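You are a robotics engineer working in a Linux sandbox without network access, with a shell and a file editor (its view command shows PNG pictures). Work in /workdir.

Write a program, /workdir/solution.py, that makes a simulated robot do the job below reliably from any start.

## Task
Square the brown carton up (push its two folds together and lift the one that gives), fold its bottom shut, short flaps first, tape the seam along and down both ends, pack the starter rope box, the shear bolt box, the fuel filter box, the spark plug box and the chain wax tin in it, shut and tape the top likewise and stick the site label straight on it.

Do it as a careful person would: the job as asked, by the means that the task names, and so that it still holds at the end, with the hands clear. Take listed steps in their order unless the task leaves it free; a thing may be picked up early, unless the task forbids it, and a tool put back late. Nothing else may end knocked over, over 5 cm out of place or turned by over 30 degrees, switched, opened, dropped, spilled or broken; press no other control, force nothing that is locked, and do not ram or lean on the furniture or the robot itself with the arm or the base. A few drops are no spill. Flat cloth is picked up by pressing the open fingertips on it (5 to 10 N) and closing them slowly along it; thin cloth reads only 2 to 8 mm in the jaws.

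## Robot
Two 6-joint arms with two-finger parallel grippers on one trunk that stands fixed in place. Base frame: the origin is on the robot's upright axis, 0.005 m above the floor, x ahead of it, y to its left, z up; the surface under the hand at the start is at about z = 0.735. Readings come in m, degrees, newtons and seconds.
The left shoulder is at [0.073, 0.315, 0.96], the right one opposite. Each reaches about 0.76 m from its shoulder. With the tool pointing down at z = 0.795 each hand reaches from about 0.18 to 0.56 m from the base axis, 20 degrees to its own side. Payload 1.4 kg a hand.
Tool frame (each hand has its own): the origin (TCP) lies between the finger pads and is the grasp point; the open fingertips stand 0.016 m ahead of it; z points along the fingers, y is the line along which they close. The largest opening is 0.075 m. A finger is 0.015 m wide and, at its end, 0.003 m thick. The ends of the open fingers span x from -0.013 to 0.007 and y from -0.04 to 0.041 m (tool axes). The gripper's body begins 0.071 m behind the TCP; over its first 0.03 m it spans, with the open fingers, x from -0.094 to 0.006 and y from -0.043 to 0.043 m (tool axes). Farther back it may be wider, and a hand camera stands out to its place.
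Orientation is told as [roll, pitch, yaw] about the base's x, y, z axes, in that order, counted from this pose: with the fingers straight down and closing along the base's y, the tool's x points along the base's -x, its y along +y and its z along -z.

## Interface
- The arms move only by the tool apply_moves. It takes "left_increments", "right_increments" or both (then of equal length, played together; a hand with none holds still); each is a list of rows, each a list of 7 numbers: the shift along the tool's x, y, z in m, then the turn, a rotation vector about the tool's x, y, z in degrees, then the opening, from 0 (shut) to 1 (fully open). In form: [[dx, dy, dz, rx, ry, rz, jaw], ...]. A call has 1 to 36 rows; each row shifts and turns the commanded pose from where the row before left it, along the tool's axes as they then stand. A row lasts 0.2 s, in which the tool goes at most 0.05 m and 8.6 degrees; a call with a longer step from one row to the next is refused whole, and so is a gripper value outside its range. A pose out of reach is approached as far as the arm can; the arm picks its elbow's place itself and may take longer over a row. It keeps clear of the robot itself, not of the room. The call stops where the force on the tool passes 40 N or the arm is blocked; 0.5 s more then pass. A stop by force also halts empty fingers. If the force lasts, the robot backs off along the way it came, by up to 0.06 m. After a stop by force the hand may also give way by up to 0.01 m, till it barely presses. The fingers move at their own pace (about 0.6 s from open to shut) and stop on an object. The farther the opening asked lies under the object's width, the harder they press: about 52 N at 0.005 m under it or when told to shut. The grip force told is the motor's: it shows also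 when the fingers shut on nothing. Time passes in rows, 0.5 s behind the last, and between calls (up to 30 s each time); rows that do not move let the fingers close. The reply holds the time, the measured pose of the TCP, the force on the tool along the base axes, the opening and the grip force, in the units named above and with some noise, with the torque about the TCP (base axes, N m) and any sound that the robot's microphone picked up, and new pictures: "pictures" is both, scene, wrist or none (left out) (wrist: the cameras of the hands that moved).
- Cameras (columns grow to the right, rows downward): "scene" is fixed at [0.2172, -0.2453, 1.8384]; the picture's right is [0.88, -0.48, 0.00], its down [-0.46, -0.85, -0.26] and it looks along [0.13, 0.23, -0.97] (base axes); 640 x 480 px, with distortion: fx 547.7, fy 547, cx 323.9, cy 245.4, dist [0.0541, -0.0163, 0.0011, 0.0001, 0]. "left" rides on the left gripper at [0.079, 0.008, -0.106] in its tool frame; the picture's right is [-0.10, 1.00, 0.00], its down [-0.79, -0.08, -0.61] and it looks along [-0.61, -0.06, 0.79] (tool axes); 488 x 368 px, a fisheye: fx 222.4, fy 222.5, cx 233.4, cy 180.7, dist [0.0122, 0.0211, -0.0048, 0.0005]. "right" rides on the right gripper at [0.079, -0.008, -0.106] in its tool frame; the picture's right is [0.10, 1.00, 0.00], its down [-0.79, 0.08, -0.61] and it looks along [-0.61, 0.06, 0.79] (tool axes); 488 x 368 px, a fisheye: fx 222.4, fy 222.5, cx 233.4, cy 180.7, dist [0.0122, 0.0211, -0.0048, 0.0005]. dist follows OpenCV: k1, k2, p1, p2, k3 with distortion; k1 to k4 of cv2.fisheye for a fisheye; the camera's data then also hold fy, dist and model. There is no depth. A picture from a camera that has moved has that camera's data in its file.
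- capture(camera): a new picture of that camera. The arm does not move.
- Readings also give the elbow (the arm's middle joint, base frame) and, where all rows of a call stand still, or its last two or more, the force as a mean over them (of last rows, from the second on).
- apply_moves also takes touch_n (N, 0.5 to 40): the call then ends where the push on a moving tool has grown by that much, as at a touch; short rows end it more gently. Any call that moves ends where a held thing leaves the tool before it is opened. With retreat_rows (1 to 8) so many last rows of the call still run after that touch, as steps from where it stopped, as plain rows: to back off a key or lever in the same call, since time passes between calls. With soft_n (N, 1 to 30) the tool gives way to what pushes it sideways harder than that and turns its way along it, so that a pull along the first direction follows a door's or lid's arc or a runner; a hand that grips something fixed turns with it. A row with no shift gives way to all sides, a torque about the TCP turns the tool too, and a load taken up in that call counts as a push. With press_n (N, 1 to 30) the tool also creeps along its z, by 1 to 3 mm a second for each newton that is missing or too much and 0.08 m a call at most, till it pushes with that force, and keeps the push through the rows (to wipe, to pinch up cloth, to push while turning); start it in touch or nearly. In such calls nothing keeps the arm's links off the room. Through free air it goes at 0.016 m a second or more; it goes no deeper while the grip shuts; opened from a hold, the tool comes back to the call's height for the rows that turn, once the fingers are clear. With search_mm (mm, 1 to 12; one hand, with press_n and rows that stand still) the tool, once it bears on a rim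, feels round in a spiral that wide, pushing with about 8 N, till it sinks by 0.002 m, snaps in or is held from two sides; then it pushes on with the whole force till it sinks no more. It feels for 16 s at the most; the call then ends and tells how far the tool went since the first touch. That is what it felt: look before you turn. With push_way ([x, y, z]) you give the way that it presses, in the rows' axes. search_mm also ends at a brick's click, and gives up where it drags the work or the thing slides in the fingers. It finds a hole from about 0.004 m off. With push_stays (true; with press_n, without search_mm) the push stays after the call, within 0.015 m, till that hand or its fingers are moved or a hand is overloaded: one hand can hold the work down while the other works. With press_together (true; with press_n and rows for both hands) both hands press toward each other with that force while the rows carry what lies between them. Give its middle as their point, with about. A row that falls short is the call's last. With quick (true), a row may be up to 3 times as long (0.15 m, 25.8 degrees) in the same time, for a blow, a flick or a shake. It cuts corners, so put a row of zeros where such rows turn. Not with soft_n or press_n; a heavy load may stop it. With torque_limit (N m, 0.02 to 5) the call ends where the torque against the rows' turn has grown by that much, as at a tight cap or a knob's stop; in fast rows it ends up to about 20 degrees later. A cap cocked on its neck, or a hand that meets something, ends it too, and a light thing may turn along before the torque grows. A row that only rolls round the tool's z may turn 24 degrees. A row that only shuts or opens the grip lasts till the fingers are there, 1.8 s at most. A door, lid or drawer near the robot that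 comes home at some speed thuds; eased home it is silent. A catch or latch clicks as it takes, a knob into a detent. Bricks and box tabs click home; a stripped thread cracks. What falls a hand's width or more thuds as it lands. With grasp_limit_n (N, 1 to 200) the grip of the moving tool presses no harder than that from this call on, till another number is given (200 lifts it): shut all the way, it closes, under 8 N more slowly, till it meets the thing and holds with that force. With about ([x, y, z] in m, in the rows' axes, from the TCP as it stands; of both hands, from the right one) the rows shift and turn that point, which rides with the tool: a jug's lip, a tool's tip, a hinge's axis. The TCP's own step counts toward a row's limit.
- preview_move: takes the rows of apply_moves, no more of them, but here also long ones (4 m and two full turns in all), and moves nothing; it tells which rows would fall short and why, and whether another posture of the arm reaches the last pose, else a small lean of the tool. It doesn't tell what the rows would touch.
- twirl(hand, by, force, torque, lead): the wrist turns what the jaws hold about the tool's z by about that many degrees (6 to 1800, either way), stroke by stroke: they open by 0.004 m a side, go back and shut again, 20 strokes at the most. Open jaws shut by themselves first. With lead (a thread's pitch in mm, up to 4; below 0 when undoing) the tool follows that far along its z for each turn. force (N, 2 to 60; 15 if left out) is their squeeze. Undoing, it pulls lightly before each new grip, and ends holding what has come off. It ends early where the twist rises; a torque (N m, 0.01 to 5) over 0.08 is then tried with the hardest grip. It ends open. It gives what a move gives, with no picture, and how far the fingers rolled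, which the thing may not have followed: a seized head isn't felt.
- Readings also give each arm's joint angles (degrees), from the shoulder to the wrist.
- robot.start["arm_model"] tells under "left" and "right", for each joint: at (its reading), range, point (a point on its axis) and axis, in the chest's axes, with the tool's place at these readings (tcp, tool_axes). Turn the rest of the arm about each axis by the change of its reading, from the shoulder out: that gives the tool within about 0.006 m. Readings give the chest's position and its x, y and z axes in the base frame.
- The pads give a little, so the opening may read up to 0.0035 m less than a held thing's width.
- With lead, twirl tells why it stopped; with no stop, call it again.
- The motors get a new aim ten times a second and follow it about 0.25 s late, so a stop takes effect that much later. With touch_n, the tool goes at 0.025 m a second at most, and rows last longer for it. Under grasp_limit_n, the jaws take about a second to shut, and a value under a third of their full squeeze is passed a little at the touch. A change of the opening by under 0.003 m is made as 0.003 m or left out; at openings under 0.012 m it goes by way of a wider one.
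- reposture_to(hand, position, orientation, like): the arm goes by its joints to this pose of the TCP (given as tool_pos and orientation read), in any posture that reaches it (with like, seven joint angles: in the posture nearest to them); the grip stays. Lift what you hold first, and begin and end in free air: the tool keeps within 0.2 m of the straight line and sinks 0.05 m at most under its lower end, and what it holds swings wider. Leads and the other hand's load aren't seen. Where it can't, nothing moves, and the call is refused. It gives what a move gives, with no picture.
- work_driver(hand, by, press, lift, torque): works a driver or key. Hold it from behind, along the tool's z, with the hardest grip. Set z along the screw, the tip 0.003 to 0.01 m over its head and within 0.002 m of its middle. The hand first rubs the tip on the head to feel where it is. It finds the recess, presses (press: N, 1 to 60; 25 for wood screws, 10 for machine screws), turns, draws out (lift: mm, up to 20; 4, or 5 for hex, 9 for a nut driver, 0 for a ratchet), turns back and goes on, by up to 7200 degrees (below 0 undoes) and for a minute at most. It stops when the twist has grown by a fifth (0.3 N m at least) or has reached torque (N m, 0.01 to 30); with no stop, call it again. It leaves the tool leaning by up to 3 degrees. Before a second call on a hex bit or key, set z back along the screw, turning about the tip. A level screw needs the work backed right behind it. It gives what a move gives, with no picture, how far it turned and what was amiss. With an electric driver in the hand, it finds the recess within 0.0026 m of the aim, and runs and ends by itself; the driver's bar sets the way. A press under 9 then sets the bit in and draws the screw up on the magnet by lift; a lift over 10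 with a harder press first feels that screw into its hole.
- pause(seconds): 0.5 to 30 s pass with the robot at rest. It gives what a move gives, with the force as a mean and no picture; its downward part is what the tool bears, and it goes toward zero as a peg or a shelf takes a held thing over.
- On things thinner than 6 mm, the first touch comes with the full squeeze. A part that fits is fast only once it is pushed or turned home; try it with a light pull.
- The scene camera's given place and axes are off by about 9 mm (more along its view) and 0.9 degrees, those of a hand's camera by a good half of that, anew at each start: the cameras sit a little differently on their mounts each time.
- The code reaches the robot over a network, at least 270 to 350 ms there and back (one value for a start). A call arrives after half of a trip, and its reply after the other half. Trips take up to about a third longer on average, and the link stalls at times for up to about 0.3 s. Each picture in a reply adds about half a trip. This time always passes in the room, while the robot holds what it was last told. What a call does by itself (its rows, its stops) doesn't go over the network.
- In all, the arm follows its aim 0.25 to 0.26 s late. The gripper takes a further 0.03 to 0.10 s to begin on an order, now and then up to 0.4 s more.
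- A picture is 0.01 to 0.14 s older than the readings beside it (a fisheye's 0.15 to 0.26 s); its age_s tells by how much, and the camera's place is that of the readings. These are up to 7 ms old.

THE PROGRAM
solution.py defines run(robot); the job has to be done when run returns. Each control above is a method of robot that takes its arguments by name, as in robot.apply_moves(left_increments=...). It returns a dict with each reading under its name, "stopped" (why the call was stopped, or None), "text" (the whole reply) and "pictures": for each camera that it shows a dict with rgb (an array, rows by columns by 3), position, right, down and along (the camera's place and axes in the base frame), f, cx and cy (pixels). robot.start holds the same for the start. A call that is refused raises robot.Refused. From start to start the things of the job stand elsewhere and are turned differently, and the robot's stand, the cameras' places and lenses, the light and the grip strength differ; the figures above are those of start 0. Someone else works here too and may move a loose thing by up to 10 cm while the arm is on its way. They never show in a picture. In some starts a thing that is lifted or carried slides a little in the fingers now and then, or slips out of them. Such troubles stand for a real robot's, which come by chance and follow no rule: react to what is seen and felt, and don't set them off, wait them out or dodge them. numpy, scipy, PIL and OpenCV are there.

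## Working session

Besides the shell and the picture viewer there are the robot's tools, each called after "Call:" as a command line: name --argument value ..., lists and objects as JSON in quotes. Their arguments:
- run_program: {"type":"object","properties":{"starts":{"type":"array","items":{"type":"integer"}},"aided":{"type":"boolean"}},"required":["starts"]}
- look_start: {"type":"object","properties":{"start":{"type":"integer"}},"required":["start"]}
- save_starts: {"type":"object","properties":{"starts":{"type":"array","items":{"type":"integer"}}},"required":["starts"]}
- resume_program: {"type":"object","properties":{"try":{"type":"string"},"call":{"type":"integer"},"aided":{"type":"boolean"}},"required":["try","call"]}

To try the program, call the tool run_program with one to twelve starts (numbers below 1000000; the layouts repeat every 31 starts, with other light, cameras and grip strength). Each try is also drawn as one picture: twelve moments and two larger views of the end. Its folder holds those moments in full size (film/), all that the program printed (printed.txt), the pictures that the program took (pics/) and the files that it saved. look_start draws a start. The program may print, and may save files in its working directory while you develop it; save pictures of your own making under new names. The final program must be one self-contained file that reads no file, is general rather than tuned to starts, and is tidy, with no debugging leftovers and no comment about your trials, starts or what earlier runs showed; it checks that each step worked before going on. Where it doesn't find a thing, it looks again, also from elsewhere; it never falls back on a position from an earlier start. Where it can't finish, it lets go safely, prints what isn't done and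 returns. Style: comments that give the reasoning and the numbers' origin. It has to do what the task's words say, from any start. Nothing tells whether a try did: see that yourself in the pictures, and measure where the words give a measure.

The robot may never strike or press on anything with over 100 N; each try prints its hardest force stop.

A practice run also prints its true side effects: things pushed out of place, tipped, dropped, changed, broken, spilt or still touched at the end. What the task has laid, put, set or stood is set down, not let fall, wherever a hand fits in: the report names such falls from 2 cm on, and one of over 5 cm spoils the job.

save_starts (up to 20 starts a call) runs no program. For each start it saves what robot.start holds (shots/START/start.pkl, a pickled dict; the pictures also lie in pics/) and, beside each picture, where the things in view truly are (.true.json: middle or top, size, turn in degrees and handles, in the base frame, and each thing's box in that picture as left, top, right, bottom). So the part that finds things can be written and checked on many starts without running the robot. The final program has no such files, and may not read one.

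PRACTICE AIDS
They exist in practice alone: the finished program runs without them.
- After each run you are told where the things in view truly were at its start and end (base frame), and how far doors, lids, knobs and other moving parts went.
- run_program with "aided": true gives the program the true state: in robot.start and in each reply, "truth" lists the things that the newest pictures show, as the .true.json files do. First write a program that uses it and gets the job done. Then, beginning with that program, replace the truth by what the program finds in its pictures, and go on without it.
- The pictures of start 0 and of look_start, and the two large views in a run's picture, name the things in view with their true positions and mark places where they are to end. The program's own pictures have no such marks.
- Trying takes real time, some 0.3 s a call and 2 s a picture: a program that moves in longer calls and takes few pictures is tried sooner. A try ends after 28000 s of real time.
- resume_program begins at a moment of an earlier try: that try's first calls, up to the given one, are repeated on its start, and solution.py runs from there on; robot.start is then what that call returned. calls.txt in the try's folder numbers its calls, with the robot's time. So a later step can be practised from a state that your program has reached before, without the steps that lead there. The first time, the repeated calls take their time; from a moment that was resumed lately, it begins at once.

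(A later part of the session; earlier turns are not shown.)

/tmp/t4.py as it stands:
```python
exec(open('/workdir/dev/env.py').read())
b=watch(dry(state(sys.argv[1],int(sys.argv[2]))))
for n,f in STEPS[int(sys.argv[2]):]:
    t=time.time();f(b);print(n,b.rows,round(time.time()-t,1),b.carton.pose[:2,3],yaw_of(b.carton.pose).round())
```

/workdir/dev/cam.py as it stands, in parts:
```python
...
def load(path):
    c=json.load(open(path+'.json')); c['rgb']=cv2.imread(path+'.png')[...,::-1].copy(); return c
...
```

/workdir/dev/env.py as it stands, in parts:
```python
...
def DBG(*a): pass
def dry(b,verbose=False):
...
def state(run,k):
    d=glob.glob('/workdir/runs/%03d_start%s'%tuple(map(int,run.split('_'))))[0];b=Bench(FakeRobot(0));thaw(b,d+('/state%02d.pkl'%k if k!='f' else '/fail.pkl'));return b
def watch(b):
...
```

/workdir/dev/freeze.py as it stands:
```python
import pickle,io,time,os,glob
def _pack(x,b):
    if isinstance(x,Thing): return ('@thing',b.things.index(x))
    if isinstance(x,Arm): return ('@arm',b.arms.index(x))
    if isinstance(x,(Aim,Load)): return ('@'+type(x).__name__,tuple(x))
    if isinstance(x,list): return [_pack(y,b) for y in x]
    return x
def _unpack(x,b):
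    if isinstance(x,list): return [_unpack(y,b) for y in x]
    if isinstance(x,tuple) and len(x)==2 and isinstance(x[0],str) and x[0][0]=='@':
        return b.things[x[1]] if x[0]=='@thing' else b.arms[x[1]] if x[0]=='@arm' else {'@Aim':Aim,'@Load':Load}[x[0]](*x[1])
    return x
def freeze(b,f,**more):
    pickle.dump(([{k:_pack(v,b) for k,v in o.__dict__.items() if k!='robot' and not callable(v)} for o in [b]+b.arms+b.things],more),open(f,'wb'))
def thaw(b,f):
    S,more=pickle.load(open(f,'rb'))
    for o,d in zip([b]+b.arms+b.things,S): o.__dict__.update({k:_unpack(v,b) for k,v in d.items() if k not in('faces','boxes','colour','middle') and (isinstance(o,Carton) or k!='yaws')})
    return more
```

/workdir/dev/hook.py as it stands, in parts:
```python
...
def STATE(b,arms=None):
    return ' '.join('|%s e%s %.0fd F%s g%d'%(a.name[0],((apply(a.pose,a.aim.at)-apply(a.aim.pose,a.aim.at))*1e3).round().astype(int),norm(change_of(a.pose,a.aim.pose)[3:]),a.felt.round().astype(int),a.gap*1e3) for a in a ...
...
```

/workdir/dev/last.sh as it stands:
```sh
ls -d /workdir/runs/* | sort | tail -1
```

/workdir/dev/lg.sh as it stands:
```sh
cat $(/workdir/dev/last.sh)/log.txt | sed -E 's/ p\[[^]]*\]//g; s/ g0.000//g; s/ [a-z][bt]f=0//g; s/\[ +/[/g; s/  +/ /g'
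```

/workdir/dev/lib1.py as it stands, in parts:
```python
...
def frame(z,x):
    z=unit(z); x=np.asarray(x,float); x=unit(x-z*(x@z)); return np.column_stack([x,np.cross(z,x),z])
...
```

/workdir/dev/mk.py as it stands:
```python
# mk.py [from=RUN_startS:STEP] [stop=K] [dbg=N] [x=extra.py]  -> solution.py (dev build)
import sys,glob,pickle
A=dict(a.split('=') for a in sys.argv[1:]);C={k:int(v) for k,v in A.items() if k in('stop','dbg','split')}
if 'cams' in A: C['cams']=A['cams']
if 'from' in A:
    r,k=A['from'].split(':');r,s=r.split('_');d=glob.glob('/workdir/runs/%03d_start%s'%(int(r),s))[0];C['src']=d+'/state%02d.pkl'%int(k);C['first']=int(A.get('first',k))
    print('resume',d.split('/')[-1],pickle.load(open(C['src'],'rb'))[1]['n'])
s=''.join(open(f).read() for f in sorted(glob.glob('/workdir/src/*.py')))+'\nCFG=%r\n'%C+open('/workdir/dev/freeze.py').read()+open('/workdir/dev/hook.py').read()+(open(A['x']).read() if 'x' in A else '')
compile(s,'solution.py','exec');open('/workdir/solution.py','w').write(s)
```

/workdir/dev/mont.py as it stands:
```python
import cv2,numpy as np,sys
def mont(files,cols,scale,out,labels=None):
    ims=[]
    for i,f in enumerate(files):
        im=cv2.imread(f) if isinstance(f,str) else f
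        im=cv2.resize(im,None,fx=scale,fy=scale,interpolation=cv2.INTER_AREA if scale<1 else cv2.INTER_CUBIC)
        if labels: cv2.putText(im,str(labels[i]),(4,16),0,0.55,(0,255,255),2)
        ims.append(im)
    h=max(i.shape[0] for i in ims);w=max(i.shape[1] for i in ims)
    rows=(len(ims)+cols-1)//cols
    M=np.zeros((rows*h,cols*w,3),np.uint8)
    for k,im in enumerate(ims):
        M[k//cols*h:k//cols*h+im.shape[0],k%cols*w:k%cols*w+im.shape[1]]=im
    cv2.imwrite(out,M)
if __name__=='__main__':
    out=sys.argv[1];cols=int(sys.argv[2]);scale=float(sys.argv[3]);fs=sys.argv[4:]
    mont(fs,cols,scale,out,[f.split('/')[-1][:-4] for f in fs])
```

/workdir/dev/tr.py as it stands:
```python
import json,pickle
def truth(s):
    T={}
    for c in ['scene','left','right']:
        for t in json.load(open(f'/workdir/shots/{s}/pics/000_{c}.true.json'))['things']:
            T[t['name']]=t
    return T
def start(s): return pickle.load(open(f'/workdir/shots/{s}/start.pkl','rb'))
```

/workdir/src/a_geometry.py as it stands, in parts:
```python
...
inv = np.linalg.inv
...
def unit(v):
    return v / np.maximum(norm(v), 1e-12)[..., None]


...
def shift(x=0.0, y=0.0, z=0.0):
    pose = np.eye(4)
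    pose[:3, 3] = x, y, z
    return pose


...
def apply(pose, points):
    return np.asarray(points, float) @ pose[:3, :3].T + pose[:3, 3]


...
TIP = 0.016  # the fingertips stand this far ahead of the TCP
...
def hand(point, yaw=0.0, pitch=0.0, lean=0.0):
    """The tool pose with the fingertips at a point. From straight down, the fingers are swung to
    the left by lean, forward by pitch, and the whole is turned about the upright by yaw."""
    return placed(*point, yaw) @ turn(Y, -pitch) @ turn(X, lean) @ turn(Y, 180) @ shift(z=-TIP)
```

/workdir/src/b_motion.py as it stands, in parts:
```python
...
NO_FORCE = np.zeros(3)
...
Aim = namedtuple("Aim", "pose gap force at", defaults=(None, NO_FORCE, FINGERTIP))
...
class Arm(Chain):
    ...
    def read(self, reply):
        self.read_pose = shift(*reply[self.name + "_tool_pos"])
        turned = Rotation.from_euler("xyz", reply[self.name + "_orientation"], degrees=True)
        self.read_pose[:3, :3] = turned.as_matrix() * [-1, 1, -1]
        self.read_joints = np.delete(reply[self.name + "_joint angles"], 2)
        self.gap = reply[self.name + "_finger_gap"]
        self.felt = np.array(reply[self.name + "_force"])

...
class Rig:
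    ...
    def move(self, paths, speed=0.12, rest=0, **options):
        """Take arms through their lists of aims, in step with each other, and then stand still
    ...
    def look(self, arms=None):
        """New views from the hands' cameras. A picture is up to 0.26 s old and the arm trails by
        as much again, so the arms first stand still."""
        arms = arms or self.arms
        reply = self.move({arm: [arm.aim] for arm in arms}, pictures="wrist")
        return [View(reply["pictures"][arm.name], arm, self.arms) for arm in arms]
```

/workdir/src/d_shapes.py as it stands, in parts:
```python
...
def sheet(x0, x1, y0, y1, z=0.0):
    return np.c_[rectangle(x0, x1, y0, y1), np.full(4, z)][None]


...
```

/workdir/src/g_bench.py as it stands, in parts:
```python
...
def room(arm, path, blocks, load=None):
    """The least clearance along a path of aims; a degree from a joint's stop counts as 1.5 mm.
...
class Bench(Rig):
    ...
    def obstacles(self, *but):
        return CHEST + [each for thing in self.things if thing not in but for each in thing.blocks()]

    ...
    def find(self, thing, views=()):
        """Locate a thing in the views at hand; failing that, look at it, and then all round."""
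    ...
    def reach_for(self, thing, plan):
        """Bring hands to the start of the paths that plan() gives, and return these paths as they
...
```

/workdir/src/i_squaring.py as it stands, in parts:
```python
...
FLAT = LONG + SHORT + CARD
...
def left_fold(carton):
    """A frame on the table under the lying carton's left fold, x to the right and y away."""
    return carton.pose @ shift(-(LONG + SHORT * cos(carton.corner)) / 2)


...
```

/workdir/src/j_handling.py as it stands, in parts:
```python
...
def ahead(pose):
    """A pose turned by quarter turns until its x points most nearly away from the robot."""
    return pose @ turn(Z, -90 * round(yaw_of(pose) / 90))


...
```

```bash
cd /workdir && cat > dev/x_grip.py <<'E'
def WZ(): return [(n[0],t['centre']) for n,t in G.seen.items() if n in('left wall','right wall')]
def extra(b):
    c=b.carton
    for kind,force in (('pad',4),('pad',7),('lean',12),('lean',8)):
        def P(arm):
            f=ahead(c.pose)
            if kind=='lean': R=hand([0,0,0],0,10,-arm.side*50)
            else: R=hand([0,0,0],-90,58) if arm.side>0 else hand([0,0,0],-90,-52)
            def at(z,F,out=0): return Aim(f@shift(-.02,arm.side*(.118+out),.1+z)@R,0,-arm.side*F*f[:3,1])
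            return [at(.03,0,.04),at(0,0,.02),at(0,0),at(0,force),at(.03,force),at(0,force),at(0,0),at(0,0,.03)]
        LOG([room(a,P(a),b.obstacles(c)) for a in b.arms])
        paths=b.reach_for(c,lambda:{a:P(a) for a in b.arms})
        for i,j in ((0,4),(4,5),(5,9)):
            b.move({a:p[i:j] for a,p in paths.items()},speed=.06)
            if j<9: DBG((kind,force,j),2);LOG(WZ())
E
cat > /tmp/t5.py <<'E'
exec(open('/workdir/dev/env.py').read())
LOG=print
class G: seen={}
b=watch(dry(state(sys.argv[1],int(sys.argv[2]))))
exec(open(sys.argv[3]).read());extra(b)
E
python3 /tmp/t5.py 46_6 3 dev/x_grip.py && python3 dev/mk.py from=46_6:3 stop=3 dbg=2 x=dev/x_grip.py
```

```text
[np.float64(0.06307743626527847), np.float64(0.008447270926550756)]
[]
[]
[np.float64(0.06307743626527847), np.float64(0.008447270926550756)]
[]
[]
[np.float64(0.05768598287976119), np.float64(0.02109448815341568)]
[]
[]
[np.float64(0.05768598287976119), np.float64(0.02109448815341568)]
[]
[]
resume 046_start6 71
```

Call:
resume_program --try "046_start6" --call 71 --aided true

```text
start 6: the program ran to its end; ended at 244 s after 32 calls; force stops 0; side effects: none; picture: runs/054_start6/film.png
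truly, at the start (base frame, m): brown carton middle [0.339, -0.128, 0.748], turned -89.0 degrees; starter rope box middle [0.447, 0.28, 0.758], turned 78.0 degrees; brown carton inside top [0.294, -0.128, 0.825], turned -89.0 degrees; shear bolt box middle [0.419, 0.166, 0.761], turned -9.0 degrees; fuel filter box middle [0.389, 0.079, 0.765], turned -55.0 degrees; spark plug box middle [0.301, 0.1, 0.759], turned -90.0 degrees; chain wax tin middle [0.166, -0.647, 0.764], turned -74.0 degrees; site label middle [0.542, -0.002, 0.821], turned -105.0 degrees; brown carton back wall middle [0.341, -0.277, 0.757], turned to 178.0 degrees (shut 90.0, open 0.0); brown carton back top flap middle [0.429, -0.276, 0.757], turned to 0.0 degrees (shut 90.0, open 0.0); brown carton back bottom flap middle [0.252, -0.278, 0.757], turned to 0.0 degrees (shut 90.0, open 0.0); brown carton front top flap middle [0.428, -0.127, 0.748], turned to 0.0 degrees (shut 90.0, open 0.0); brown carton left wall middle [0.339, -0.092, 0.754], turned to 2.0 degrees (shut 90.0, open 0.0); brown carton front bottom flap middle [0.25, -0.129, 0.748], turned to 0.0 degrees (shut 90.0, open 0.0); brown carton left top flap middle [0.423, -0.092, 0.754], turned to 0.0 degrees (shut 90.0, open 0.0); brown carton left bottom flap middle [0.254, -0.093, 0.754], turned to 0.0 degrees (shut 90.0, open 0.0)
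truly, at the end (base frame, m): brown carton middle [0.376, -0.043, 0.748], turned -102.0 degrees; starter rope box middle [0.447, 0.28, 0.758], turned 78.0 degrees; brown carton inside top [0.332, -0.034, 0.825], turned -102.0 degrees; shear bolt box middle [0.419, 0.166, 0.761], turned -9.0 degrees; fuel filter box middle [0.41, 0.371, 0.765], turned 12.0 degrees; spark plug box middle [0.531, 0.137, 0.759], turned -18.0 degrees; chain wax tin middle [0.166, -0.647, 0.764], turned -74.0 degrees; site label middle [0.542, -0.002, 0.821], turned -105.0 degrees; brown carton left wall middle [0.386, 0.008, 0.797], turned to 37.0 degrees (shut 90.0, open 0.0); brown carton right wall middle [0.341, -0.21, 0.794], turned to 37.0 degrees (shut 90.0, open 0.0); brown carton left bottom flap middle [0.303, 0.025, 0.797], turned to -1.2 degrees (shut 90.0, open 0.0); brown carton right bottom flap middle [0.258, -0.193, 0.793], turned to -0.1 degrees (shut 90.0, open 0.0); brown carton back wall middle [0.352, -0.16, 0.842], turned to 143.0 degrees (shut 90.0, open 0.0); brown carton back bottom flap middle [0.265, -0.142, 0.842], turned to -0.0 degrees (shut 90.0, open 0.0); brown carton left top flap middle [0.469, -0.01, 0.796], turned to 0.4 degrees (shut 90.0, open 0.0); brown carton right top flap middle [0.425, -0.227, 0.793], turned to -0.1 degrees (shut 90.0, open 0.0)
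truly, parts that move: brown carton back wall turns from 90 (shut) to 0 (open) degrees: 178 at the start, 95.3 to 178 on the way, 143 at the end; brown carton back top flap turns from 90 (shut) to 0 (open) degrees: 0 at the start, -0.1 to 0 on the way, -0.1 at the end; brown carton back bottom flap turns from 90 (shut) to 0 (open) degrees: 0 at the start, 0 to 0 on the way, -0 at the end; brown carton front top flap turns from 90 (shut) to 0 (open) degrees: 0 at the start, 0 to 1 on the way, 1 at the end; brown carton left wall turns from 90 (shut) to 0 (open) degrees: 2 at the start, 2 to 84.7 on the way, 37 at the end; brown carton front bottom flap turns from 90 (shut) to 0 (open) degrees: 0 at the start, 0 to 1.1 on the way, 1 at the end; brown carton left top flap turns from 90 (shut) to 0 (open) degrees: 0 at the start, -0.1 to 0.4 on the way, 0.4 at the end; brown carton left bottom flap turns from 90 (shut) to 0 (open) degrees: 0 at the start, -1.2 to 0 on the way, -1.2 at the end
```

```bash
cd /workdir && dev/lg.sh
```

```text
[np.float64(0.06307743626527847), np.float64(0.008447270926550756)]
 fit #73 carton [0.339 -0.214] [-94 84 0 -1 1 -4] m0.94 1164 d[2 -1 0] lw=84 brown=[0.344, -0.206] -94
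 > ('pad', 4, 4) #75 t=185 |l e[-1 -5 6] 2d F[0 3 0] g0 |r e[-4 5 0] 2d F[0 -3 0] g0 lw=68 brown=[0.343, -0.189] -96
[('r', [0.329, -0.318, 0.845]), ('l', [0.353, -0.097, 0.823])]
 > ('pad', 4, 5) #77 t=188 |l e[0 -8 9] 3d F[0 1 0] g0 |r e[-1 4 0] 1d F[0 -2 -2] g0 lw=66 brown=[0.344, -0.179] -96
[('r', [0.331, -0.311, 0.848]), ('l', [0.353, -0.09, 0.822])]
[np.float64(0.06301174162150007), np.float64(0.0084472709265507)]
 fit #80 carton [0.338 -0.189] [-96 57 -1 0 1 -5] m0.84 891 d[-1 25 -2] lw=57 brown=[0.348, -0.148] -97
 fit #82 carton [0.339 -0.188] [-97 57 0 0 1 -5] m0.88 1066 d[0 1 0] lw=57 brown=[0.348, -0.148] -97
 > ('pad', 7, 4) #84 t=202 |l e[0 1 3] 1d F[0 9 0] g0 |r e[-1 0 3] 2d F[-1 -9 2] g0 lw=44 brown=[0.368, -0.089] -100
[('l', [0.378, -0.032, 0.804]), ('r', [0.339, -0.251, 0.801])]
 > ('pad', 7, 5) #86 t=204 |l e[-5 -21 20] 7d F[0 1 -1] g0 |r e[-4 14 9] 4d F[-1 -1 -1] g0 lw=54
[('r', [0.344, -0.244, 0.81]), ('l', [0.378, -0.023, 0.812])]
[np.float64(0.06589046999311776), np.float64(0.03127117474886229)]
 fit #89 carton [0.355 -0.107] [-101 37 -2 1 3 -4] m0.74 1216 d[17 82 -5] lw=39 brown=[0.374, -0.051] -102
 fit #91 carton [0.356 -0.105] [-101 37 -2 1 3 -3] m0.93 1174 d[1 2 0] lw=39 brown=[0.374, -0.051] -102
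 > ('lean', 12, 4) #93 t=223 |l e[-17 -30 22] 8d F[-1 1 -1] g0 |r e[-9 27 20] 8d F[2 -1 0] g0 lw=37 brown=[0.376, -0.043] -102
[('l', [0.386, 0.007, 0.797]), ('r', [0.341, -0.21, 0.794])]
 > ('lean', 12, 5) #95 t=226 |l e[-19 -29 22] 9d F[0 0 -1] g0 |r e[-5 28 22] 8d F[-1 -1 -1] g0 lw=37 brown=[0.376, -0.043] -102
[('l', [0.386, 0.007, 0.797]), ('r', [0.341, -0.21, 0.794])]
[np.float64(0.05838162920548095), np.float64(0.03127371918671576)]
 fit #98 carton [0.357 -0.1 ] [-101 35 -2 1 2 -2] m0.90 1144 d[0 5 0] lw=37 brown=[0.376, -0.043] -102
 > ('lean', 8, 4) #100 t=237 |l e[-12 -20 13] 5d F[-1 1 -1] g0 |r e[-5 18 13] 5d F[2 0 -1] g0 lw=37 brown=[0.376, -0.042] -102
[('l', [0.386, 0.008, 0.797]), ('r', [0.341, -0.21, 0.794])]
 > ('lean', 8, 5) #102 t=240 |l e[-11 -20 14] 6d F[1 0 -1] g0 |r e[-3 18 14] 5d F[0 -1 -1] g0 lw=37 brown=[0.376, -0.042] -102
[('l', [0.386, 0.008, 0.797]), ('r', [0.341, -0.21, 0.794])]
== END #103 t=243
```

```bash
cd /workdir && cat > dev/x_grip.py <<'E'
def WZ(): return [(n[0],t['centre']) for n,t in G.seen.items() if n in('left wall','right wall')]
def extra(b):
    c=b.carton
    for kind,force,d in (('pad',5,.012),('lean',7,.01),('lean',10,.007),('pad',5,.03)):
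        def P(arm):
            f=ahead(c.pose)
            if kind=='lean': R=hand([0,0,0],0,10,-arm.side*50)
            else: R=hand([0,0,0],-90,58) if arm.side>0 else hand([0,0,0],-90,-52)
            def at(z,F,out=0): return Aim(f@shift(0,arm.side*(.118+out),.085+z-arm.side*d)@R,0,-arm.side*F*(f[:3,1]-d/.114*Z))
            return [at(.03,0,.04),at(0,0,.02),at(0,0),at(0,force),at(.03,force),at(0,force),at(0,0),at(0,0,.03)]
        paths=b.reach_for(c,lambda:{a:P(a) for a in b.arms})
        for i,j in ((0,4),(4,5),(5,9)):
            b.move({a:p[i:j] for a,p in paths.items()},speed=.06)
            if j<9: DBG((kind,force,j),2);LOG(WZ())
    b.find(c,b.look())
E
python3 /tmp/t5.py 46_6 3 dev/x_grip.py >/dev/null && python3 dev/mk.py from=46_6:3 stop=3 dbg=2 x=dev/x_grip.py
```

```text
resume 046_start6 71
```

Call:
resume_program --try "046_start6" --call 71 --aided true

```text
start 6: the program ran to its end; ended at 243 s after 31 calls; force stops 0; side effects: sp carton right is still touched; picture: runs/055_start6/film.png
truly, at the start (base frame, m): brown carton middle [0.339, -0.128, 0.748], turned -89.0 degrees; starter rope box middle [0.447, 0.28, 0.758], turned 78.0 degrees; brown carton inside top [0.294, -0.128, 0.825], turned -89.0 degrees; shear bolt box middle [0.419, 0.166, 0.761], turned -9.0 degrees; fuel filter box middle [0.389, 0.079, 0.765], turned -55.0 degrees; spark plug box middle [0.301, 0.1, 0.759], turned -90.0 degrees; chain wax tin middle [0.166, -0.647, 0.764], turned -74.0 degrees; site label middle [0.542, -0.002, 0.821], turned -105.0 degrees; brown carton back wall middle [0.341, -0.277, 0.757], turned to 178.0 degrees (shut 90.0, open 0.0); brown carton back top flap middle [0.429, -0.276, 0.757], turned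 to 0.0 degrees (shut 90.0, open 0.0); brown carton back bottom flap middle [0.252, -0.278, 0.757], turned to 0.0 degrees (shut 90.0, open 0.0); brown carton front top flap middle [0.428, -0.127, 0.748], turned to 0.0 degrees (shut 90.0, open 0.0); brown carton left wall middle [0.339, -0.092, 0.754], turned to 2.0 degrees (shut 90.0, open 0.0); brown carton front bottom flap middle [0.25, -0.129, 0.748], turned to 0.0 degrees (shut 90.0, open 0.0); brown carton left top flap middle [0.423, -0.092, 0.754], turned to 0.0 degrees (shut 90.0, open 0.0); brown carton left bottom flap middle [0.254, -0.093, 0.754], turned to 0.0 degrees (shut 90.0, open 0.0)
truly, at the end (base frame, m): brown carton middle [0.312, -0.322, 0.748], turned -99.0 degrees; starter rope box middle [0.447, 0.28, 0.758], turned 78.0 degrees; shear bolt box middle [0.419, 0.166, 0.761], turned -9.0 degrees; fuel filter box middle [0.41, 0.371, 0.765], turned 12.0 degrees; spark plug box middle [0.531, 0.137, 0.759], turned -18.0 degrees; chain wax tin middle [0.166, -0.647, 0.764], turned -74.0 degrees; site label middle [0.542, -0.002, 0.821], turned -105.0 degrees; brown carton right wall middle [0.296, -0.426, 0.825], turned to 95.5 degrees (shut 90.0, open 0.0); brown carton left wall middle [0.33, -0.205, 0.824], turned to 95.5 degrees (shut 90.0, open 0.0); brown carton right top flap middle [0.38, -0.439, 0.825], turned to -0.1 degrees (shut 90.0, open 0.0); brown carton right bottom flap middle [0.213, -0.413, 0.825], turned to -0.1 degrees (shut 90.0, open 0.0); brown carton left bottom flap middle [0.247, -0.191, 0.824], turned to -1.2 degrees (shut 90.0, open 0.0); brown carton left top flap middle [0.414, -0.217, 0.824], turned to -0.1 degrees (shut 90.0, open 0.0); red tape gun middle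 [0.303, -0.524, 0.775], turned -7.0 degrees; brown carton back wall middle [0.315, -0.308, 0.901], turned to 84.5 degrees (shut 90.0, open 0.0); brown carton back top flap middle [0.402, -0.321, 0.901], turned to -0.1 degrees (shut 90.0, open 0.0)
truly, parts that move: brown carton back wall turns from 90 (shut) to 0 (open) degrees: 178 at the start, 64.3 to 178 on the way, 84.5 at the end; brown carton back top flap turns from 90 (shut) to 0 (open) degrees: 0 at the start, -0.1 to 0 on the way, -0.1 at the end; brown carton back bottom flap turns from 90 (shut) to 0 (open) degrees: 0 at the start, 0 to 0 on the way, -0 at the end; brown carton front top flap turns from 90 (shut) to 0 (open) degrees: 0 at the start, 0 to 1.1 on the way, 1.1 at the end; brown carton left wall turns from 90 (shut) to 0 (open) degrees: 2 at the start, 2 to 115.7 on the way, 95.5 at the end; brown carton front bottom flap turns from 90 (shut) to 0 (open) degrees: 0 at the start, 0 to 1.1 on the way, 1 at the end; brown carton left top flap turns from 90 (shut) to 0 (open) degrees: 0 at the start, -0.1 to 0 on the way, -0.1 at the end; brown carton left bottom flap turns from 90 (shut) to 0 (open) degrees: 0 at the start, -1.2 to 0 on the way, -1.2 at the end
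```

```bash
cd /workdir && dev/lg.sh
```

```text
 fit #73 carton [0.339 -0.214] [-95 84 0 -1 1 -4] m0.96 1068 d[2 -1 0] lw=84 brown=[0.344, -0.206] -94
 > ('pad', 5, 4) #75 t=185 |l e[1 0 5] 1d F[-2 8 -1] g0 |r e[-4 2 -2] 2d F[0 -6 1] g0 lw=85 brown=[0.341, -0.211] -96
[('l', [0.353, -0.101, 0.825]), ('r', [0.33, -0.323, 0.837])]
 > ('pad', 5, 5) #77 t=188 |l e[2 -2 5] 1d F[0 4 -1] g0 |r e[2 -1 -3] 0d F[0 -5 -2] g0 lw=85 brown=[0.342, -0.211] -96
[('l', [0.353, -0.102, 0.825]), ('r', [0.33, -0.324, 0.835])]
 fit #80 carton [0.337 -0.217] [-95 84 1 -1 0 -4] m0.80 1050 d[-2 -3 0] lw=85
 > ('lean', 7, 4) #82 t=202 |l e[1 -3 7] 1d F[1 8 -1] g0 |r e[-3 3 -1] 2d F[0 -8 1] g0 lw=85
[('l', [0.352, -0.105, 0.825]), ('r', [0.332, -0.327, 0.825])]
 > ('lean', 7, 5) #84 t=204 |l e[0 -10 10] 3d F[1 3 -2] g0 |r e[-5 13 8] 4d F[0 -3 -1] g0 lw=115
[('l', [0.351, -0.115, 0.859]), ('r', [0.322, -0.334, 0.822])]
 fit #87 carton [0.317 -0.265] [-98 91 0 -1 1 -5] m0.81 1006 d[-20 -48 -3] lw=94
 fit #89 carton [0.317 -0.276] [-98 82 0 -2 1 -5] m0.80 1043 d[0 -11 0] lw=85
 > ('lean', 10, 4) #91 t=219 |l e[0 -2 7] 1d F[1 12 -2] g0 |r e[-2 4 -2] 1d F[-1 -11 1] g0 lw=84
[('l', [0.339, -0.163, 0.825]), ('r', [0.308, -0.385, 0.824])]
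 > ('lean', 10, 5) #93 t=222 |l e[0 -2 0] 1d F[1 8 -3] g0 |r e[0 3 0] 1d F[-1 -9 -2] g0 lw=87
[('l', [0.339, -0.164, 0.848]), ('r', [0.31, -0.386, 0.856])]
 fit #96 carton [0.318 -0.281] [-98 85 2 -1 1 -6] m0.93 1061 d[1 -6 0] lw=85 brown=[0.323, -0.274] -98
 > ('pad', 5, 4) #98 t=236 |l e[1 -8 14] 3d F[1 4 -2] g0 |r e[-4 6 -2] 2d F[0 -5 0] g0 lw=107 brown=[0.316, -0.312] -100
[('l', [0.34, -0.179, 0.821]), ('r', [0.3, -0.399, 0.822])]
 > ('pad', 5, 5) #100 t=239 |l e[1 -10 12] 4d F[2 2 -2] g0 |r e[3 2 -5] 0d F[0 -2 0] g0 lw=107 brown=[0.312, -0.323] -99
[('l', [0.333, -0.19, 0.821]), ('r', [0.299, -0.411, 0.822])]
 fit #102 carton [0.309 -0.316] [-99 95 2 -1 1 -7] m0.98 1050 d[-9 -34 -1] lw=95 brown=[0.312, -0.322] -99
== END #102 t=242
```

```bash
cd /workdir && cat > dev/x_grip.py <<'E'
def WZ(): return [(n[0],t['centre'][2]) for n,t in sorted(G.seen.items()) if n in('left wall','right wall')]
def extra(b):
    c=b.carton
    for kind,force,d in (('lean',5,.008),('lean',7,.008),('lean',10,.007),('lean',13,.006),('lean',7,.008),('lean',5,.008)):
        def P(arm):
            f=ahead(c.pose)
            R=hand([0,0,0],0,20,-arm.side*52)
            def at(z,F,out=0): return Aim(f@shift(0,arm.side*(.115+out),.085+z-arm.side*d)@R,0,-arm.side*F*(f[:3,1]))
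            return [at(.03,0,.04),at(0,0,.02),at(0,0),at(0,force),at(.03,force),at(0,force),at(0,0),at(0,0,.03)]
        paths=b.reach_for(c,lambda:{a:P(a) for a in b.arms})
        for i,j in ((0,4),(4,5),(5,9)):
            b.move({a:p[i:j] for a,p in paths.items()},speed=.06)
            if j<9: DBG((kind,force,j),2);LOG(WZ())
    b.find(c,b.look())
E
python3 /tmp/t4.py 43_20 2 2>&1 | tail -8; python3 dev/mk.py from=43_20:2 stop=3 dbg=2 x=dev/x_grip.py
```

```text
  File "/workdir/src/g_bench.py", line 219, in <lambda>
    arm: choose_path(arm, options(arm), self.obstacles(self.carton), what) for arm in self.arms})
         ~~~~~~~~~~~^^^^^^^^^^^^^^^^^^^^^^^^^^^^^^^^^^^^^^^^^^^^^^^^^^^^^^
  File "/workdir/src/g_bench.py", line 41, in choose_path
    return choose(options, lambda path: room(arm, path, blocks, load), what)
  File "/workdir/src/g_bench.py", line 36, in choose
    raise Failed(f"there is no room to {what}")
Failed: there is no room to tip the carton
resume 043_start20 31
```

Call:
resume_program --try "043_start20" --call 31 --aided true

```text
start 20: the program ran to its end; ended at 117 s after 14 calls; force stops 0; side effects: none; picture: runs/056_start20/film.png
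truly, at the start (base frame, m): brown carton middle [0.407, -0.016, 0.738], turned -91.0 degrees; starter rope box middle [0.445, 0.27, 0.748], turned 92.0 degrees; brown carton inside top [0.363, -0.015, 0.815], turned -91.0 degrees; shear bolt box middle [0.314, 0.344, 0.751], turned -160.0 degrees; fuel filter box middle [0.381, 0.162, 0.755], turned -12.0 degrees; spark plug box middle [0.392, 0.389, 0.749], turned 100.0 degrees; chain wax tin middle [0.289, -0.526, 0.754], turned -5.0 degrees; site label middle [0.517, 0.196, 0.811], turned -91.0 degrees; brown carton back bottom flap middle [0.315, -0.164, 0.747], turned to 0.0 degrees (shut 90.0, open 0.0); brown carton front bottom flap middle [0.319, -0.014, 0.738], turned to 0.0 degrees (shut 90.0, open 0.0); brown carton back wall middle [0.404, -0.166, 0.747], turned to 178.0 degrees (shut 90.0, open 0.0); brown carton left bottom flap middle [0.323, 0.021, 0.744], turned to 0.0 degrees (shut 90.0, open 0.0); brown carton left wall middle [0.408, 0.019, 0.744], turned to 2.0 degrees (shut 90.0, open 0.0); brown carton back top flap middle [0.493, -0.168, 0.747], turned to 0.0 degrees (shut 90.0, open 0.0); brown carton front top flap middle [0.496, -0.018, 0.738], turned to 0.0 degrees (shut 90.0, open 0.0); brown carton left top flap middle [0.493, 0.017, 0.744], turned to 0.0 degrees (shut 90.0, open 0.0)
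truly, at the end (base frame, m): brown carton middle [0.398, -0.001, 0.738], turned -91.0 degrees; starter rope box middle [0.445, 0.27, 0.748], turned 92.0 degrees; brown carton inside top [0.354, -0.001, 0.815], turned -91.0 degrees; shear bolt box middle [0.314, 0.344, 0.751], turned -160.0 degrees; fuel filter box middle [0.496, 0.388, 0.755], turned 12.0 degrees; spark plug box middle [0.392, 0.389, 0.749], turned 100.0 degrees; chain wax tin middle [0.289, -0.526, 0.754], turned -5.0 degrees; site label middle [0.517, 0.196, 0.811], turned -91.0 degrees; brown carton left wall middle [0.399, 0.034, 0.744], turned to 2.0 degrees (shut 90.0, open 0.0); brown carton left bottom flap middle [0.314, 0.035, 0.744], turned to 0.1 degrees (shut 90.0, open 0.0); brown carton back wall middle [0.397, -0.151, 0.747], turned to 178.0 degrees (shut 90.0, open 0.0); brown carton left top flap middle [0.484, 0.033, 0.744], turned to 0.1 degrees (shut 90.0, open 0.0); brown carton front bottom flap middle [0.309, 0.0, 0.738], turned to 0.0 degrees (shut 90.0, open 0.0); brown carton back bottom flap middle [0.308, -0.15, 0.747], turned to 0.3 degrees (shut 90.0, open 0.0); brown carton back top flap middle [0.485, -0.152, 0.747], turned to 0.3 degrees (shut 90.0, open 0.0); brown carton front top flap middle [0.487, -0.002, 0.738], turned to -0.0 degrees (shut 90.0, open 0.0)
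truly, parts that move: brown carton back bottom flap turns from 90 (shut) to 0 (open) degrees: 0 at the start, 0 to 0.3 on the way, 0.3 at the end; brown carton front bottom flap turns from 90 (shut) to 0 (open) degrees: 0 at the start, 0 to 0 on the way, 0 at the end; brown carton back wall turns from 90 (shut) to 0 (open) degrees: 178 at the start, 177.9 to 178 on the way, 178 at the end; brown carton left bottom flap turns from 90 (shut) to 0 (open) degrees: 0 at the start, 0 to 0.1 on the way, 0.1 at the end; brown carton left wall turns from 90 (shut) to 0 (open) degrees: 2 at the start, 2 to 2.1 on the way, 2 at the end; brown carton back top flap turns from 90 (shut) to 0 (open) degrees: 0 at the start, 0 to 0.3 on the way, 0.3 at the end; brown carton front top flap turns from 90 (shut) to 0 (open) degrees: 0 at the start, 0 to 0 on the way, -0 at the end; brown carton left top flap turns from 90 (shut) to 0 (open) degrees: 0 at the start, 0 to 0.1 on the way, 0.1 at the end
FAIL a move ended early (stopped in row 1 (right hand): the arm was blocked (hand on something outside); the commanded pose is now the measured one)
```

```bash
cd /workdir && dev/lg.sh
```

```text
== 2 square the carton up #31 t=0
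 fit #33 carton [0.393 -0.09 ] [-90 1 0 2 1 -2] m0.93 1098 d[0 -1 0] brown=[0.397, -0.015] -90
 !! #42 {'stopped': 'stopped in row 1 (right hand): the arm was blocked (hand on something outside); the commanded pose is now the measured one'} |l e[9 5 5] 3d F[0 0 1] g0 |r e[-3 -1 2] 3d F[-1 0 2] g0
 FAILED #44 a move ended early (stopped in row 1 (right hand): the arm was blocked (hand on something outside); the commanded pose is now the measured one)
move:305 <- _mv:1746 <- squeeze:1515 <- <genexpr>:1521 <- break_open:1521 <- square_up:1545 <- run:1779
 > fail #45 t=116 |l e[-7 -1 -4] 1d F[0 0 1] g0 |r e[2 12 -2] 3d F[-1 0 -1] g0 brown=[0.398, -0.001] -91
```

```bash
cd /workdir && tail -15 runs/056_start20/calls.txt | cut -c1-420; ls runs/056_start20/film
```

```text
31 93.3 s apply_moves
32 97.6 s apply_moves
33 98.7 s apply_moves
34 101.8 s apply_moves
35 105.0 s apply_moves
36 106.1 s apply_moves
37 107.2 s apply_moves
38 108.3 s apply_moves
39 109.3 s apply_moves
40 110.5 s apply_moves
41 111.5 s apply_moves
42 113.1 s apply_moves
43 114.1 s reposture_to
44 115.2 s reposture_to
45 116.3 s apply_moves
00_0s.png
01_14s.png
02_20s.png
03_31s.png
04_42s.png
05_63s.png
06_69s.png
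07_81s.png
08_92s.png
09_105s.png
10_112s.png
11_117s.png
```

View /workdir/runs/056_start20/film.png

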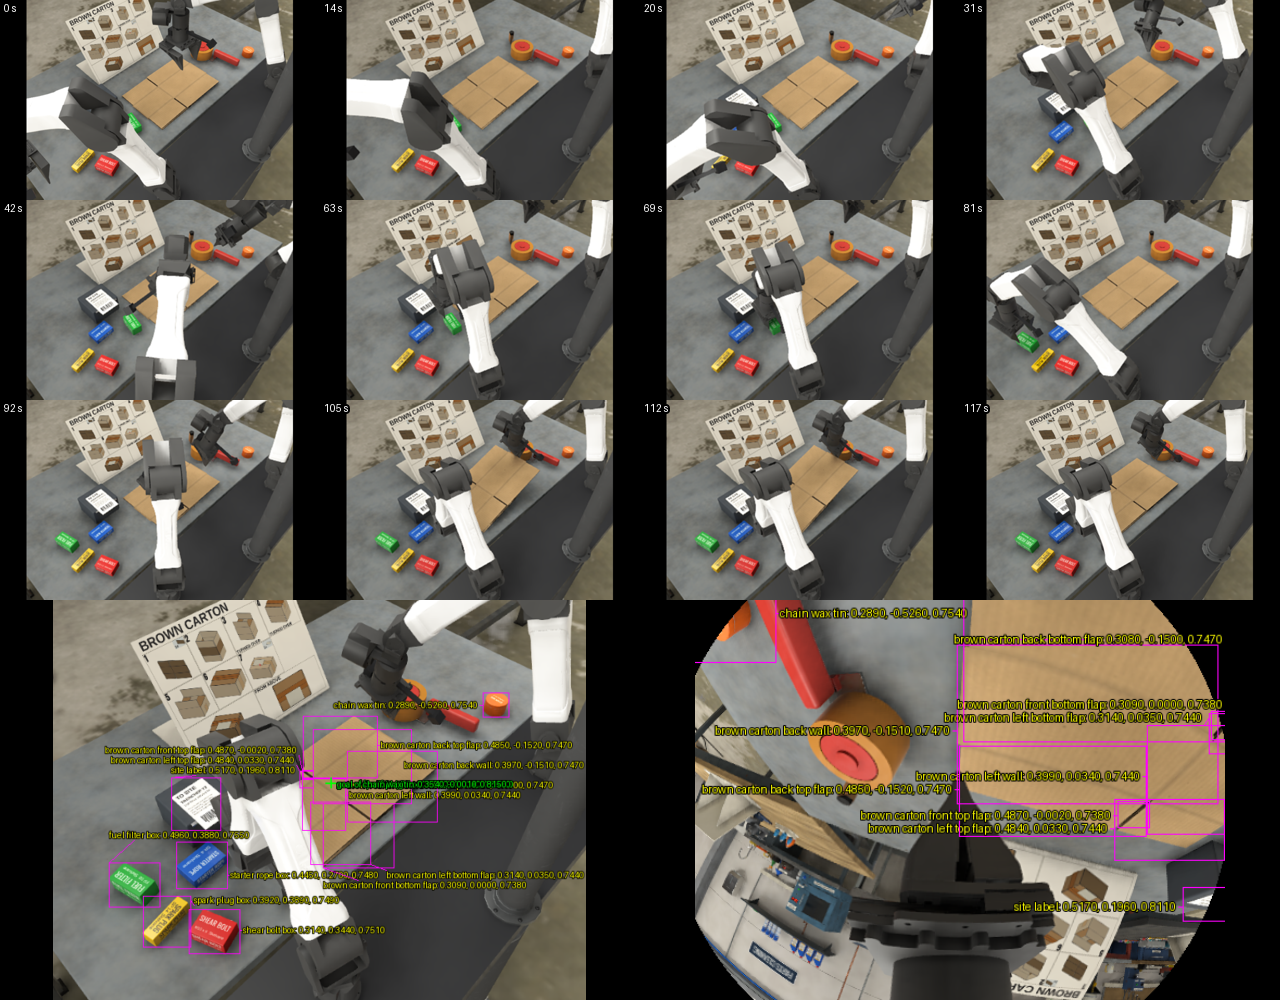

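```bash
cd /workdir && cat > dev/x_poke.py <<'E'
CORNERS=sheet(-.009,.006,-.003,.003,TIP)[0]
def poke(frame,arm,point,pitch,lean,force=NO_FORCE):
    R=hand([0,0,0],90+15*arm.side,pitch,-arm.side*lean);c=CORNERS[(apply(R,CORNERS)[:,0]*arm.side).argmax()]
    return Aim(frame@shift(*point-apply(R,c))@R,0,frame[:3,:3]@force,c)
def extra(b):
    c=b.carton;L,R=b.arms
    def at(arm,out,z,F=NO_FORCE): return poke(left_fold(c),arm,np.array([-.002-out if arm is L else FLAT-.002+out,0,z]),20,42 if arm is L else 30,F)
    def W(): return [(apply(inv(left_fold(c))@a.pose,a.aim.at)*1e3).round(1) for a in b.arms]
    b.reach_for(c,lambda:{a:[at(a,.01,.08)] for a in b.arms})
    b.move({L:[at(L,.005,.004),at(L,.005,.004,-4*Z)],R:[at(R,.012,.003),at(R,.012,.003,-4*Z)]},speed=.06);LOG('table',W())
    want=W()[1][2]/1e3-.0028+.010;z=want
    for i in range(4):
        b.move({R:[at(R,.012-.002*(i+1),z)]},speed=.03);e=W()[1][2]/1e3-want;LOG('z',want,z,e);z-=.7*e
    for F in (3,6,9,12,15,18,21,24,27):
        b.move({L:[at(L,.005,.004,F*np.array([.35,0,-.5])-2*Z)],R:[at(R,-.005,z,-F*X)]},speed=.03);w=W();LOG(F,w,STATE(b))
        if F==6: flat=w[1][0]-w[0][0]
        if F>6 and (w[1][0]-w[0][0]<flat-9): break
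    DBG('end')
    for a in b.arms: a.aim=a.aim
    b.move({L:[at(L,.005,.004,-2*Z)],R:[at(R,0,z),at(R,.02,z+.02)]},speed=.03);DBG('rest')
E
python3 /tmp/t5.py 43_20 2 dev/x_poke.py | tail -3;  python3 dev/mk.py from=43_20:2 stop=2 dbg=2 x=dev/x_poke.py
```

```text
z 0.0102 0.010200000000000002 -1.734723475976807e-18
z 0.0102 0.010200000000000004 -1.734723475976807e-18
z 0.0102 0.010200000000000006 -1.734723475976807e-18
resume 043_start20 31Traceback (most recent call last):
  File "/tmp/t5.py", line 5, in <module>
    exec(open(sys.argv[3]).read());extra(b)
                                   ~~~~~^^^
  File "<string>", line 15, in extra
NameError: name 'STATE' is not defined
```

Call:
resume_program --try "043_start20" --call 31 --aided true

```text
start 20: the program ran to its end; ended at 116 s after 13 calls; force stops 0; side effects: sp carton is still touched; picture: runs/057_start20/film.png
truly, at the start (base frame, m): brown carton middle [0.407, -0.016, 0.738], turned -91.0 degrees; starter rope box middle [0.445, 0.27, 0.748], turned 92.0 degrees; brown carton inside top [0.363, -0.015, 0.815], turned -91.0 degrees; shear bolt box middle [0.314, 0.344, 0.751], turned -160.0 degrees; fuel filter box middle [0.381, 0.162, 0.755], turned -12.0 degrees; spark plug box middle [0.392, 0.389, 0.749], turned 100.0 degrees; chain wax tin middle [0.289, -0.526, 0.754], turned -5.0 degrees; site label middle [0.517, 0.196, 0.811], turned -91.0 degrees; brown carton back bottom flap middle [0.315, -0.164, 0.747], turned to 0.0 degrees (shut 90.0, open 0.0); brown carton front bottom flap middle [0.319, -0.014, 0.738], turned to 0.0 degrees (shut 90.0, open 0.0); brown carton back wall middle [0.404, -0.166, 0.747], turned to 178.0 degrees (shut 90.0,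 open 0.0); brown carton left bottom flap middle [0.323, 0.021, 0.744], turned to 0.0 degrees (shut 90.0, open 0.0); brown carton left wall middle [0.408, 0.019, 0.744], turned to 2.0 degrees (shut 90.0, open 0.0); brown carton back top flap middle [0.493, -0.168, 0.747], turned to 0.0 degrees (shut 90.0, open 0.0); brown carton front top flap middle [0.496, -0.018, 0.738], turned to 0.0 degrees (shut 90.0, open 0.0); brown carton left top flap middle [0.493, 0.017, 0.744], turned to 0.0 degrees (shut 90.0, open 0.0)
truly, at the end (base frame, m): brown carton middle [0.398, -0.003, 0.738], turned -91.0 degrees; starter rope box middle [0.445, 0.27, 0.748], turned 92.0 degrees; brown carton inside top [0.353, -0.003, 0.815], turned -91.0 degrees; shear bolt box middle [0.314, 0.344, 0.751], turned -160.0 degrees; fuel filter box middle [0.496, 0.388, 0.755], turned 12.0 degrees; spark plug box middle [0.392, 0.389, 0.749], turned 100.0 degrees; chain wax tin middle [0.289, -0.526, 0.754], turned -5.0 degrees; site label middle [0.517, 0.196, 0.811], turned -91.0 degrees; brown carton left wall middle [0.398, 0.032, 0.744], turned to 2.0 degrees (shut 90.0, open 0.0); red tape gun middle [0.423, -0.385, 0.765], turned 5.0 degrees; brown carton left bottom flap middle [0.313, 0.033, 0.744], turned to 0.0 degrees (shut 90.0, open 0.0); brown carton right wall middle [0.396, -0.188, 0.741], turned to 2.0 degrees (shut 90.0, open 0.0); brown carton left top flap middle [0.483, 0.031, 0.744], turned to 0.0 degrees (shut 90.0, open 0.0); brown carton front bottom flap middle [0.309, -0.002, 0.738], turned to 0.0 degrees (shut 90.0, open 0.0); brown carton right bottom flap middle [0.311, -0.187, 0.741], turned to -0.0 degrees (shut 90.0, open 0.0); brown carton right top flap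 middle [0.481, -0.189, 0.741], turned to -0.0 degrees (shut 90.0, open 0.0)
truly, parts that move: brown carton back bottom flap turns from 90 (shut) to 0 (open) degrees: 0 at the start, 0 to 0 on the way, 0 at the end; brown carton front bottom flap turns from 90 (shut) to 0 (open) degrees: 0 at the start, 0 to 0 on the way, 0 at the end; brown carton back wall turns from 90 (shut) to 0 (open) degrees: 178 at the start, 178 to 178 on the way, 178 at the end; brown carton left bottom flap turns from 90 (shut) to 0 (open) degrees: 0 at the start, 0 to 0 on the way, 0 at the end; brown carton left wall turns from 90 (shut) to 0 (open) degrees: 2 at the start, 2 to 2 on the way, 2 at the end; brown carton back top flap turns from 90 (shut) to 0 (open) degrees: 0 at the start, 0 to 0 on the way, 0 at the end; brown carton front top flap turns from 90 (shut) to 0 (open) degrees: 0 at the start, 0 to 0 on the way, 0 at the end; brown carton left top flap turns from 90 (shut) to 0 (open) degrees: 0 at the start, 0 to 0 on the way, 0 at the end
```

```bash
cd /workdir && dev/lg.sh
```

```text
 fit #33 carton [0.394 -0.089] [-90 1 0 1 0 -2] m0.94 672 d[1 0 0] brown=[0.397, -0.015] -90
table [array([-9.2, -6.2, 1.2]), array([382.2, -4. , 2.7])]
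z 0.0099 0.0099 -0.0011
z 0.0099 0.01067 0.0015
z 0.0099 0.00962 -0.0009
z 0.0099 0.01025 -0.0012
3 [array([-9.3, -6. , 1.1]), array([357.4, -6.7, 12.3])] |l e[-6 2 -3] 1d F[-1 3 5] g0 |r e[-7 10 1] 2d F[2 -2 -1] g0
6 [array([-9.2, -6.8, 0.6]), array([341.7, -13.4, 16.4])] |l e[-7 2 -3] 1d F[-1 3 5] g0 |r e[-14 25 5] 6d F[2 0 0] g0
9 [array([-9.2, -6.7, 0.7]), array([329.6, -21. , 21.4])] |l e[-7 2 -3] 1d F[0 4 6] g0 |r e[-21 37 10] 10d F[1 0 0] g0
 > end #42 t=111 |l e[-6 2 -3] 1d F[0 3 6] g0 |r e[-21 38 10] 10d F[0 -1 0] g0 brown=[0.398, -0.003] -91
 > rest #44 t=115 |l e[-6 2 -3] 1d F[-2 1 1] g0 |r e[-1 0 -1] 0d F[0 2 -1] g0 brown=[0.398, -0.003] -91
== END #44 t=115
```

```bash
cd /workdir && python3 - <<'E'
import glob,json
S={}
for f in glob.glob('shots/*/pics/*.true.json'):
    j=json.load(open(f));j=j if isinstance(j,list) else j.get('things',j)
    for t in j:
        if 'carton' in t['name']: S.setdefault(t['name'],[]).append(t)
for n,v in S.items(): print(n,len(v),{k:x for k,x in v[0].items() if k not in('name','box')},len({tuple(t.get('size',())) for t in v}))
E
grep -h gave runs/*/log.txt; ls runs/056_start20/views runs/057_start20/views
```

```text
brown carton 75 {'centre': [0.422, -0.038, 0.743], 'size': [0.22, 0.101, 0.004], 'yaw': -60.0, 'tilt': 0, 'foot_top_z': [0.741, 0.745]} 1
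brown carton inside 93 {'top': [0.383, -0.06, 0.82], 'size': [0.208, 0.138], 'yaw': -60.0} 1
brown carton left bottom flap 81 {'centre': [0.331, -0.05, 0.75], 'handles': [[0.317, -0.086, 0.751]], 'moves': 'turns', 'axis': [0.5, -0.86, 0.03], 'pivot': [0.364, -0.031, 0.75], 'now': 0.0, 'shut_open': [90.0, 0.0]} 1
brown carton front bottom flap 78 {'centre': [0.345, -0.083, 0.743], 'handles': [[0.301, -0.067, 0.743]], 'moves': 'turns', 'axis': [-0.5, 0.87, 0.0], 'pivot': [0.378, -0.064, 0.743], 'now': 0.0, 'shut_open': [90.0, 0.0]} 1
brown carton back bottom flap 87 {'centre': [0.42, -0.212, 0.752], 'handles': [[0.412, -0.258, 0.752]], 'moves': 'turns', 'axis': [0.5, -0.87, 0.0], 'pivot': [0.453, -0.193, 0.752], 'now': 0.0, 'shut_open': [90.0, 0.0]} 1
brown carton left wall 81 {'centre': [0.404, -0.008, 0.75], 'moves': 'turns', 'axis': [-0.87, -0.5, 0.0], 'pivot': [0.442, -0.073, 0.751], 'now': 2.0, 'shut_open': [90.0, 0.0]} 1
brown carton right bottom flap 42 {'centre': [0.441, -0.241, 0.746], 'handles': [[0.403, -0.235, 0.745]], 'moves': 'turns', 'axis': [-0.5, 0.86, -0.03], 'pivot': [0.474, -0.222, 0.746], 'now': -0.0, 'shut_open': [90.0, 0.0]} 1
brown carton back wall 81 {'centre': [0.497, -0.168, 0.752], 'moves': 'turns', 'axis': [-0.87, -0.5, 0.0], 'pivot': [0.552, -0.263, 0.75], 'now': 178.0, 'shut_open': [90.0, 0.0]} 1
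brown carton left top flap 63 {'centre': [0.478, 0.035, 0.75], 'handles': [[0.503, 0.05, 0.75]], 'moves': 'turns', 'axis': [-0.5, 0.86, -0.03], 'pivot': [0.445, 0.016, 0.75], 'now': 0.0, 'shut_open': [90.0, 0.0]} 1
brown carton front top flap 48 {'centre': [0.499, 0.006, 0.743], 'handles': [[0.524, 0.021, 0.743]], 'moves': 'turns', 'axis': [0.5, -0.87, 0.0], 'pivot': [0.465, -0.013, 0.743], 'now': 0.0, 'shut_open': [90.0, 0.0]} 1
brown carton back top flap 42 {'centre': [0.498, -0.176, 0.743], 'handles': [[0.525, -0.188, 0.743]], 'moves': 'turns', 'axis': [0.4, 0.92, 0.0], 'pivot': [0.463, -0.161, 0.743], 'now': 0.0, 'shut_open': [90.0, 0.0]} 1
brown carton right wall 33 {'centre': [0.562, -0.165, 0.752], 'moves': 'turns', 'axis': [-0.94, -0.35, 0.0], 'pivot': [0.536, -0.095, 0.751], 'now': 2.0, 'shut_open': [90.0, 0.0]} 1
brown carton right top flap 6 {'centre': [0.535, -0.103, 0.739], 'handles': [[0.564, -0.107, 0.739]], 'moves': 'turns', 'axis': [-0.12, -0.99, 0.03], 'pivot': [0.497, -0.099, 0.739], 'now': -0.0, 'shut_open': [90.0, 0.0]} 1
gave True 22
gave True 28
runs/056_start20/views:
033_left.pkl
033_right.pkl
045_left.pkl
045_right.pkl
045_scene.pkl

runs/057_start20/views:
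033_left.pkl
033_right.pkl
042_left.pkl
042_right.pkl
042_scene.pkl
044_left.pkl
044_right.pkl
044_scene.pkl
```

```bash
cd /workdir && python3 - <<'E'
s=open('dev/x_poke.py').read()
s=s[:s.index("    b.move({L:[at(L,.005,.004),")]+'''    b.move({L:[at(L,.002,.004),at(L,.002,.004,-4*Z)],R:[at(R,.012,.003),at(R,.012,.003,-4*Z)]},speed=.06);LOG('table',W())
    want=W()[1][2]/1e3-.0028+.0085;z=want
    for i in range(5):
        b.move({R:[at(R,.008-.0045*i,z)]},speed=.03);e=W()[1][2]/1e3-want;LOG('z',W()[1]);z-=.4*e
    for F,up in ((3,0),(6,0),(6,.025),(9,.025),(12,.025),(15,.025),(18,.025),(21,.025),(24,.025),(27,.025)):
        b.move({L:[at(L,.002,.004,F*np.array([.35,0,-.5])-2*Z)],R:[at(R,-.008,z+up,-F*unit(X+up/.37*Z))]},speed=.03);w=W();LOG(F,w,STATE(b))
        if F==6 and not up: flat=w[1][0]-w[0][0]
        if up and (w[1][0]-w[0][0]<flat-9): break
    DBG('end')
    b.move({L:[at(L,.005,.004,-2*Z)],R:[at(R,0,z+up),at(R,.02,z+.02)]},speed=.03);DBG('rest')
'''
open('dev/x_poke.py','w').write(s)
E
sed -i 's/^LOG=print/LOG=print;STATE=lambda *a:""/' /tmp/t5.py; python3 /tmp/t5.py 43_20 2 dev/x_poke.py | tail -1;  python3 dev/mk.py from=43_20:2 stop=2 dbg=2 x=dev/x_poke.py
```

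```text
21 [array([-4., -0.,  4.]), array([344. ,  -0.1,  32.3])] 
resume 043_start20 31
```

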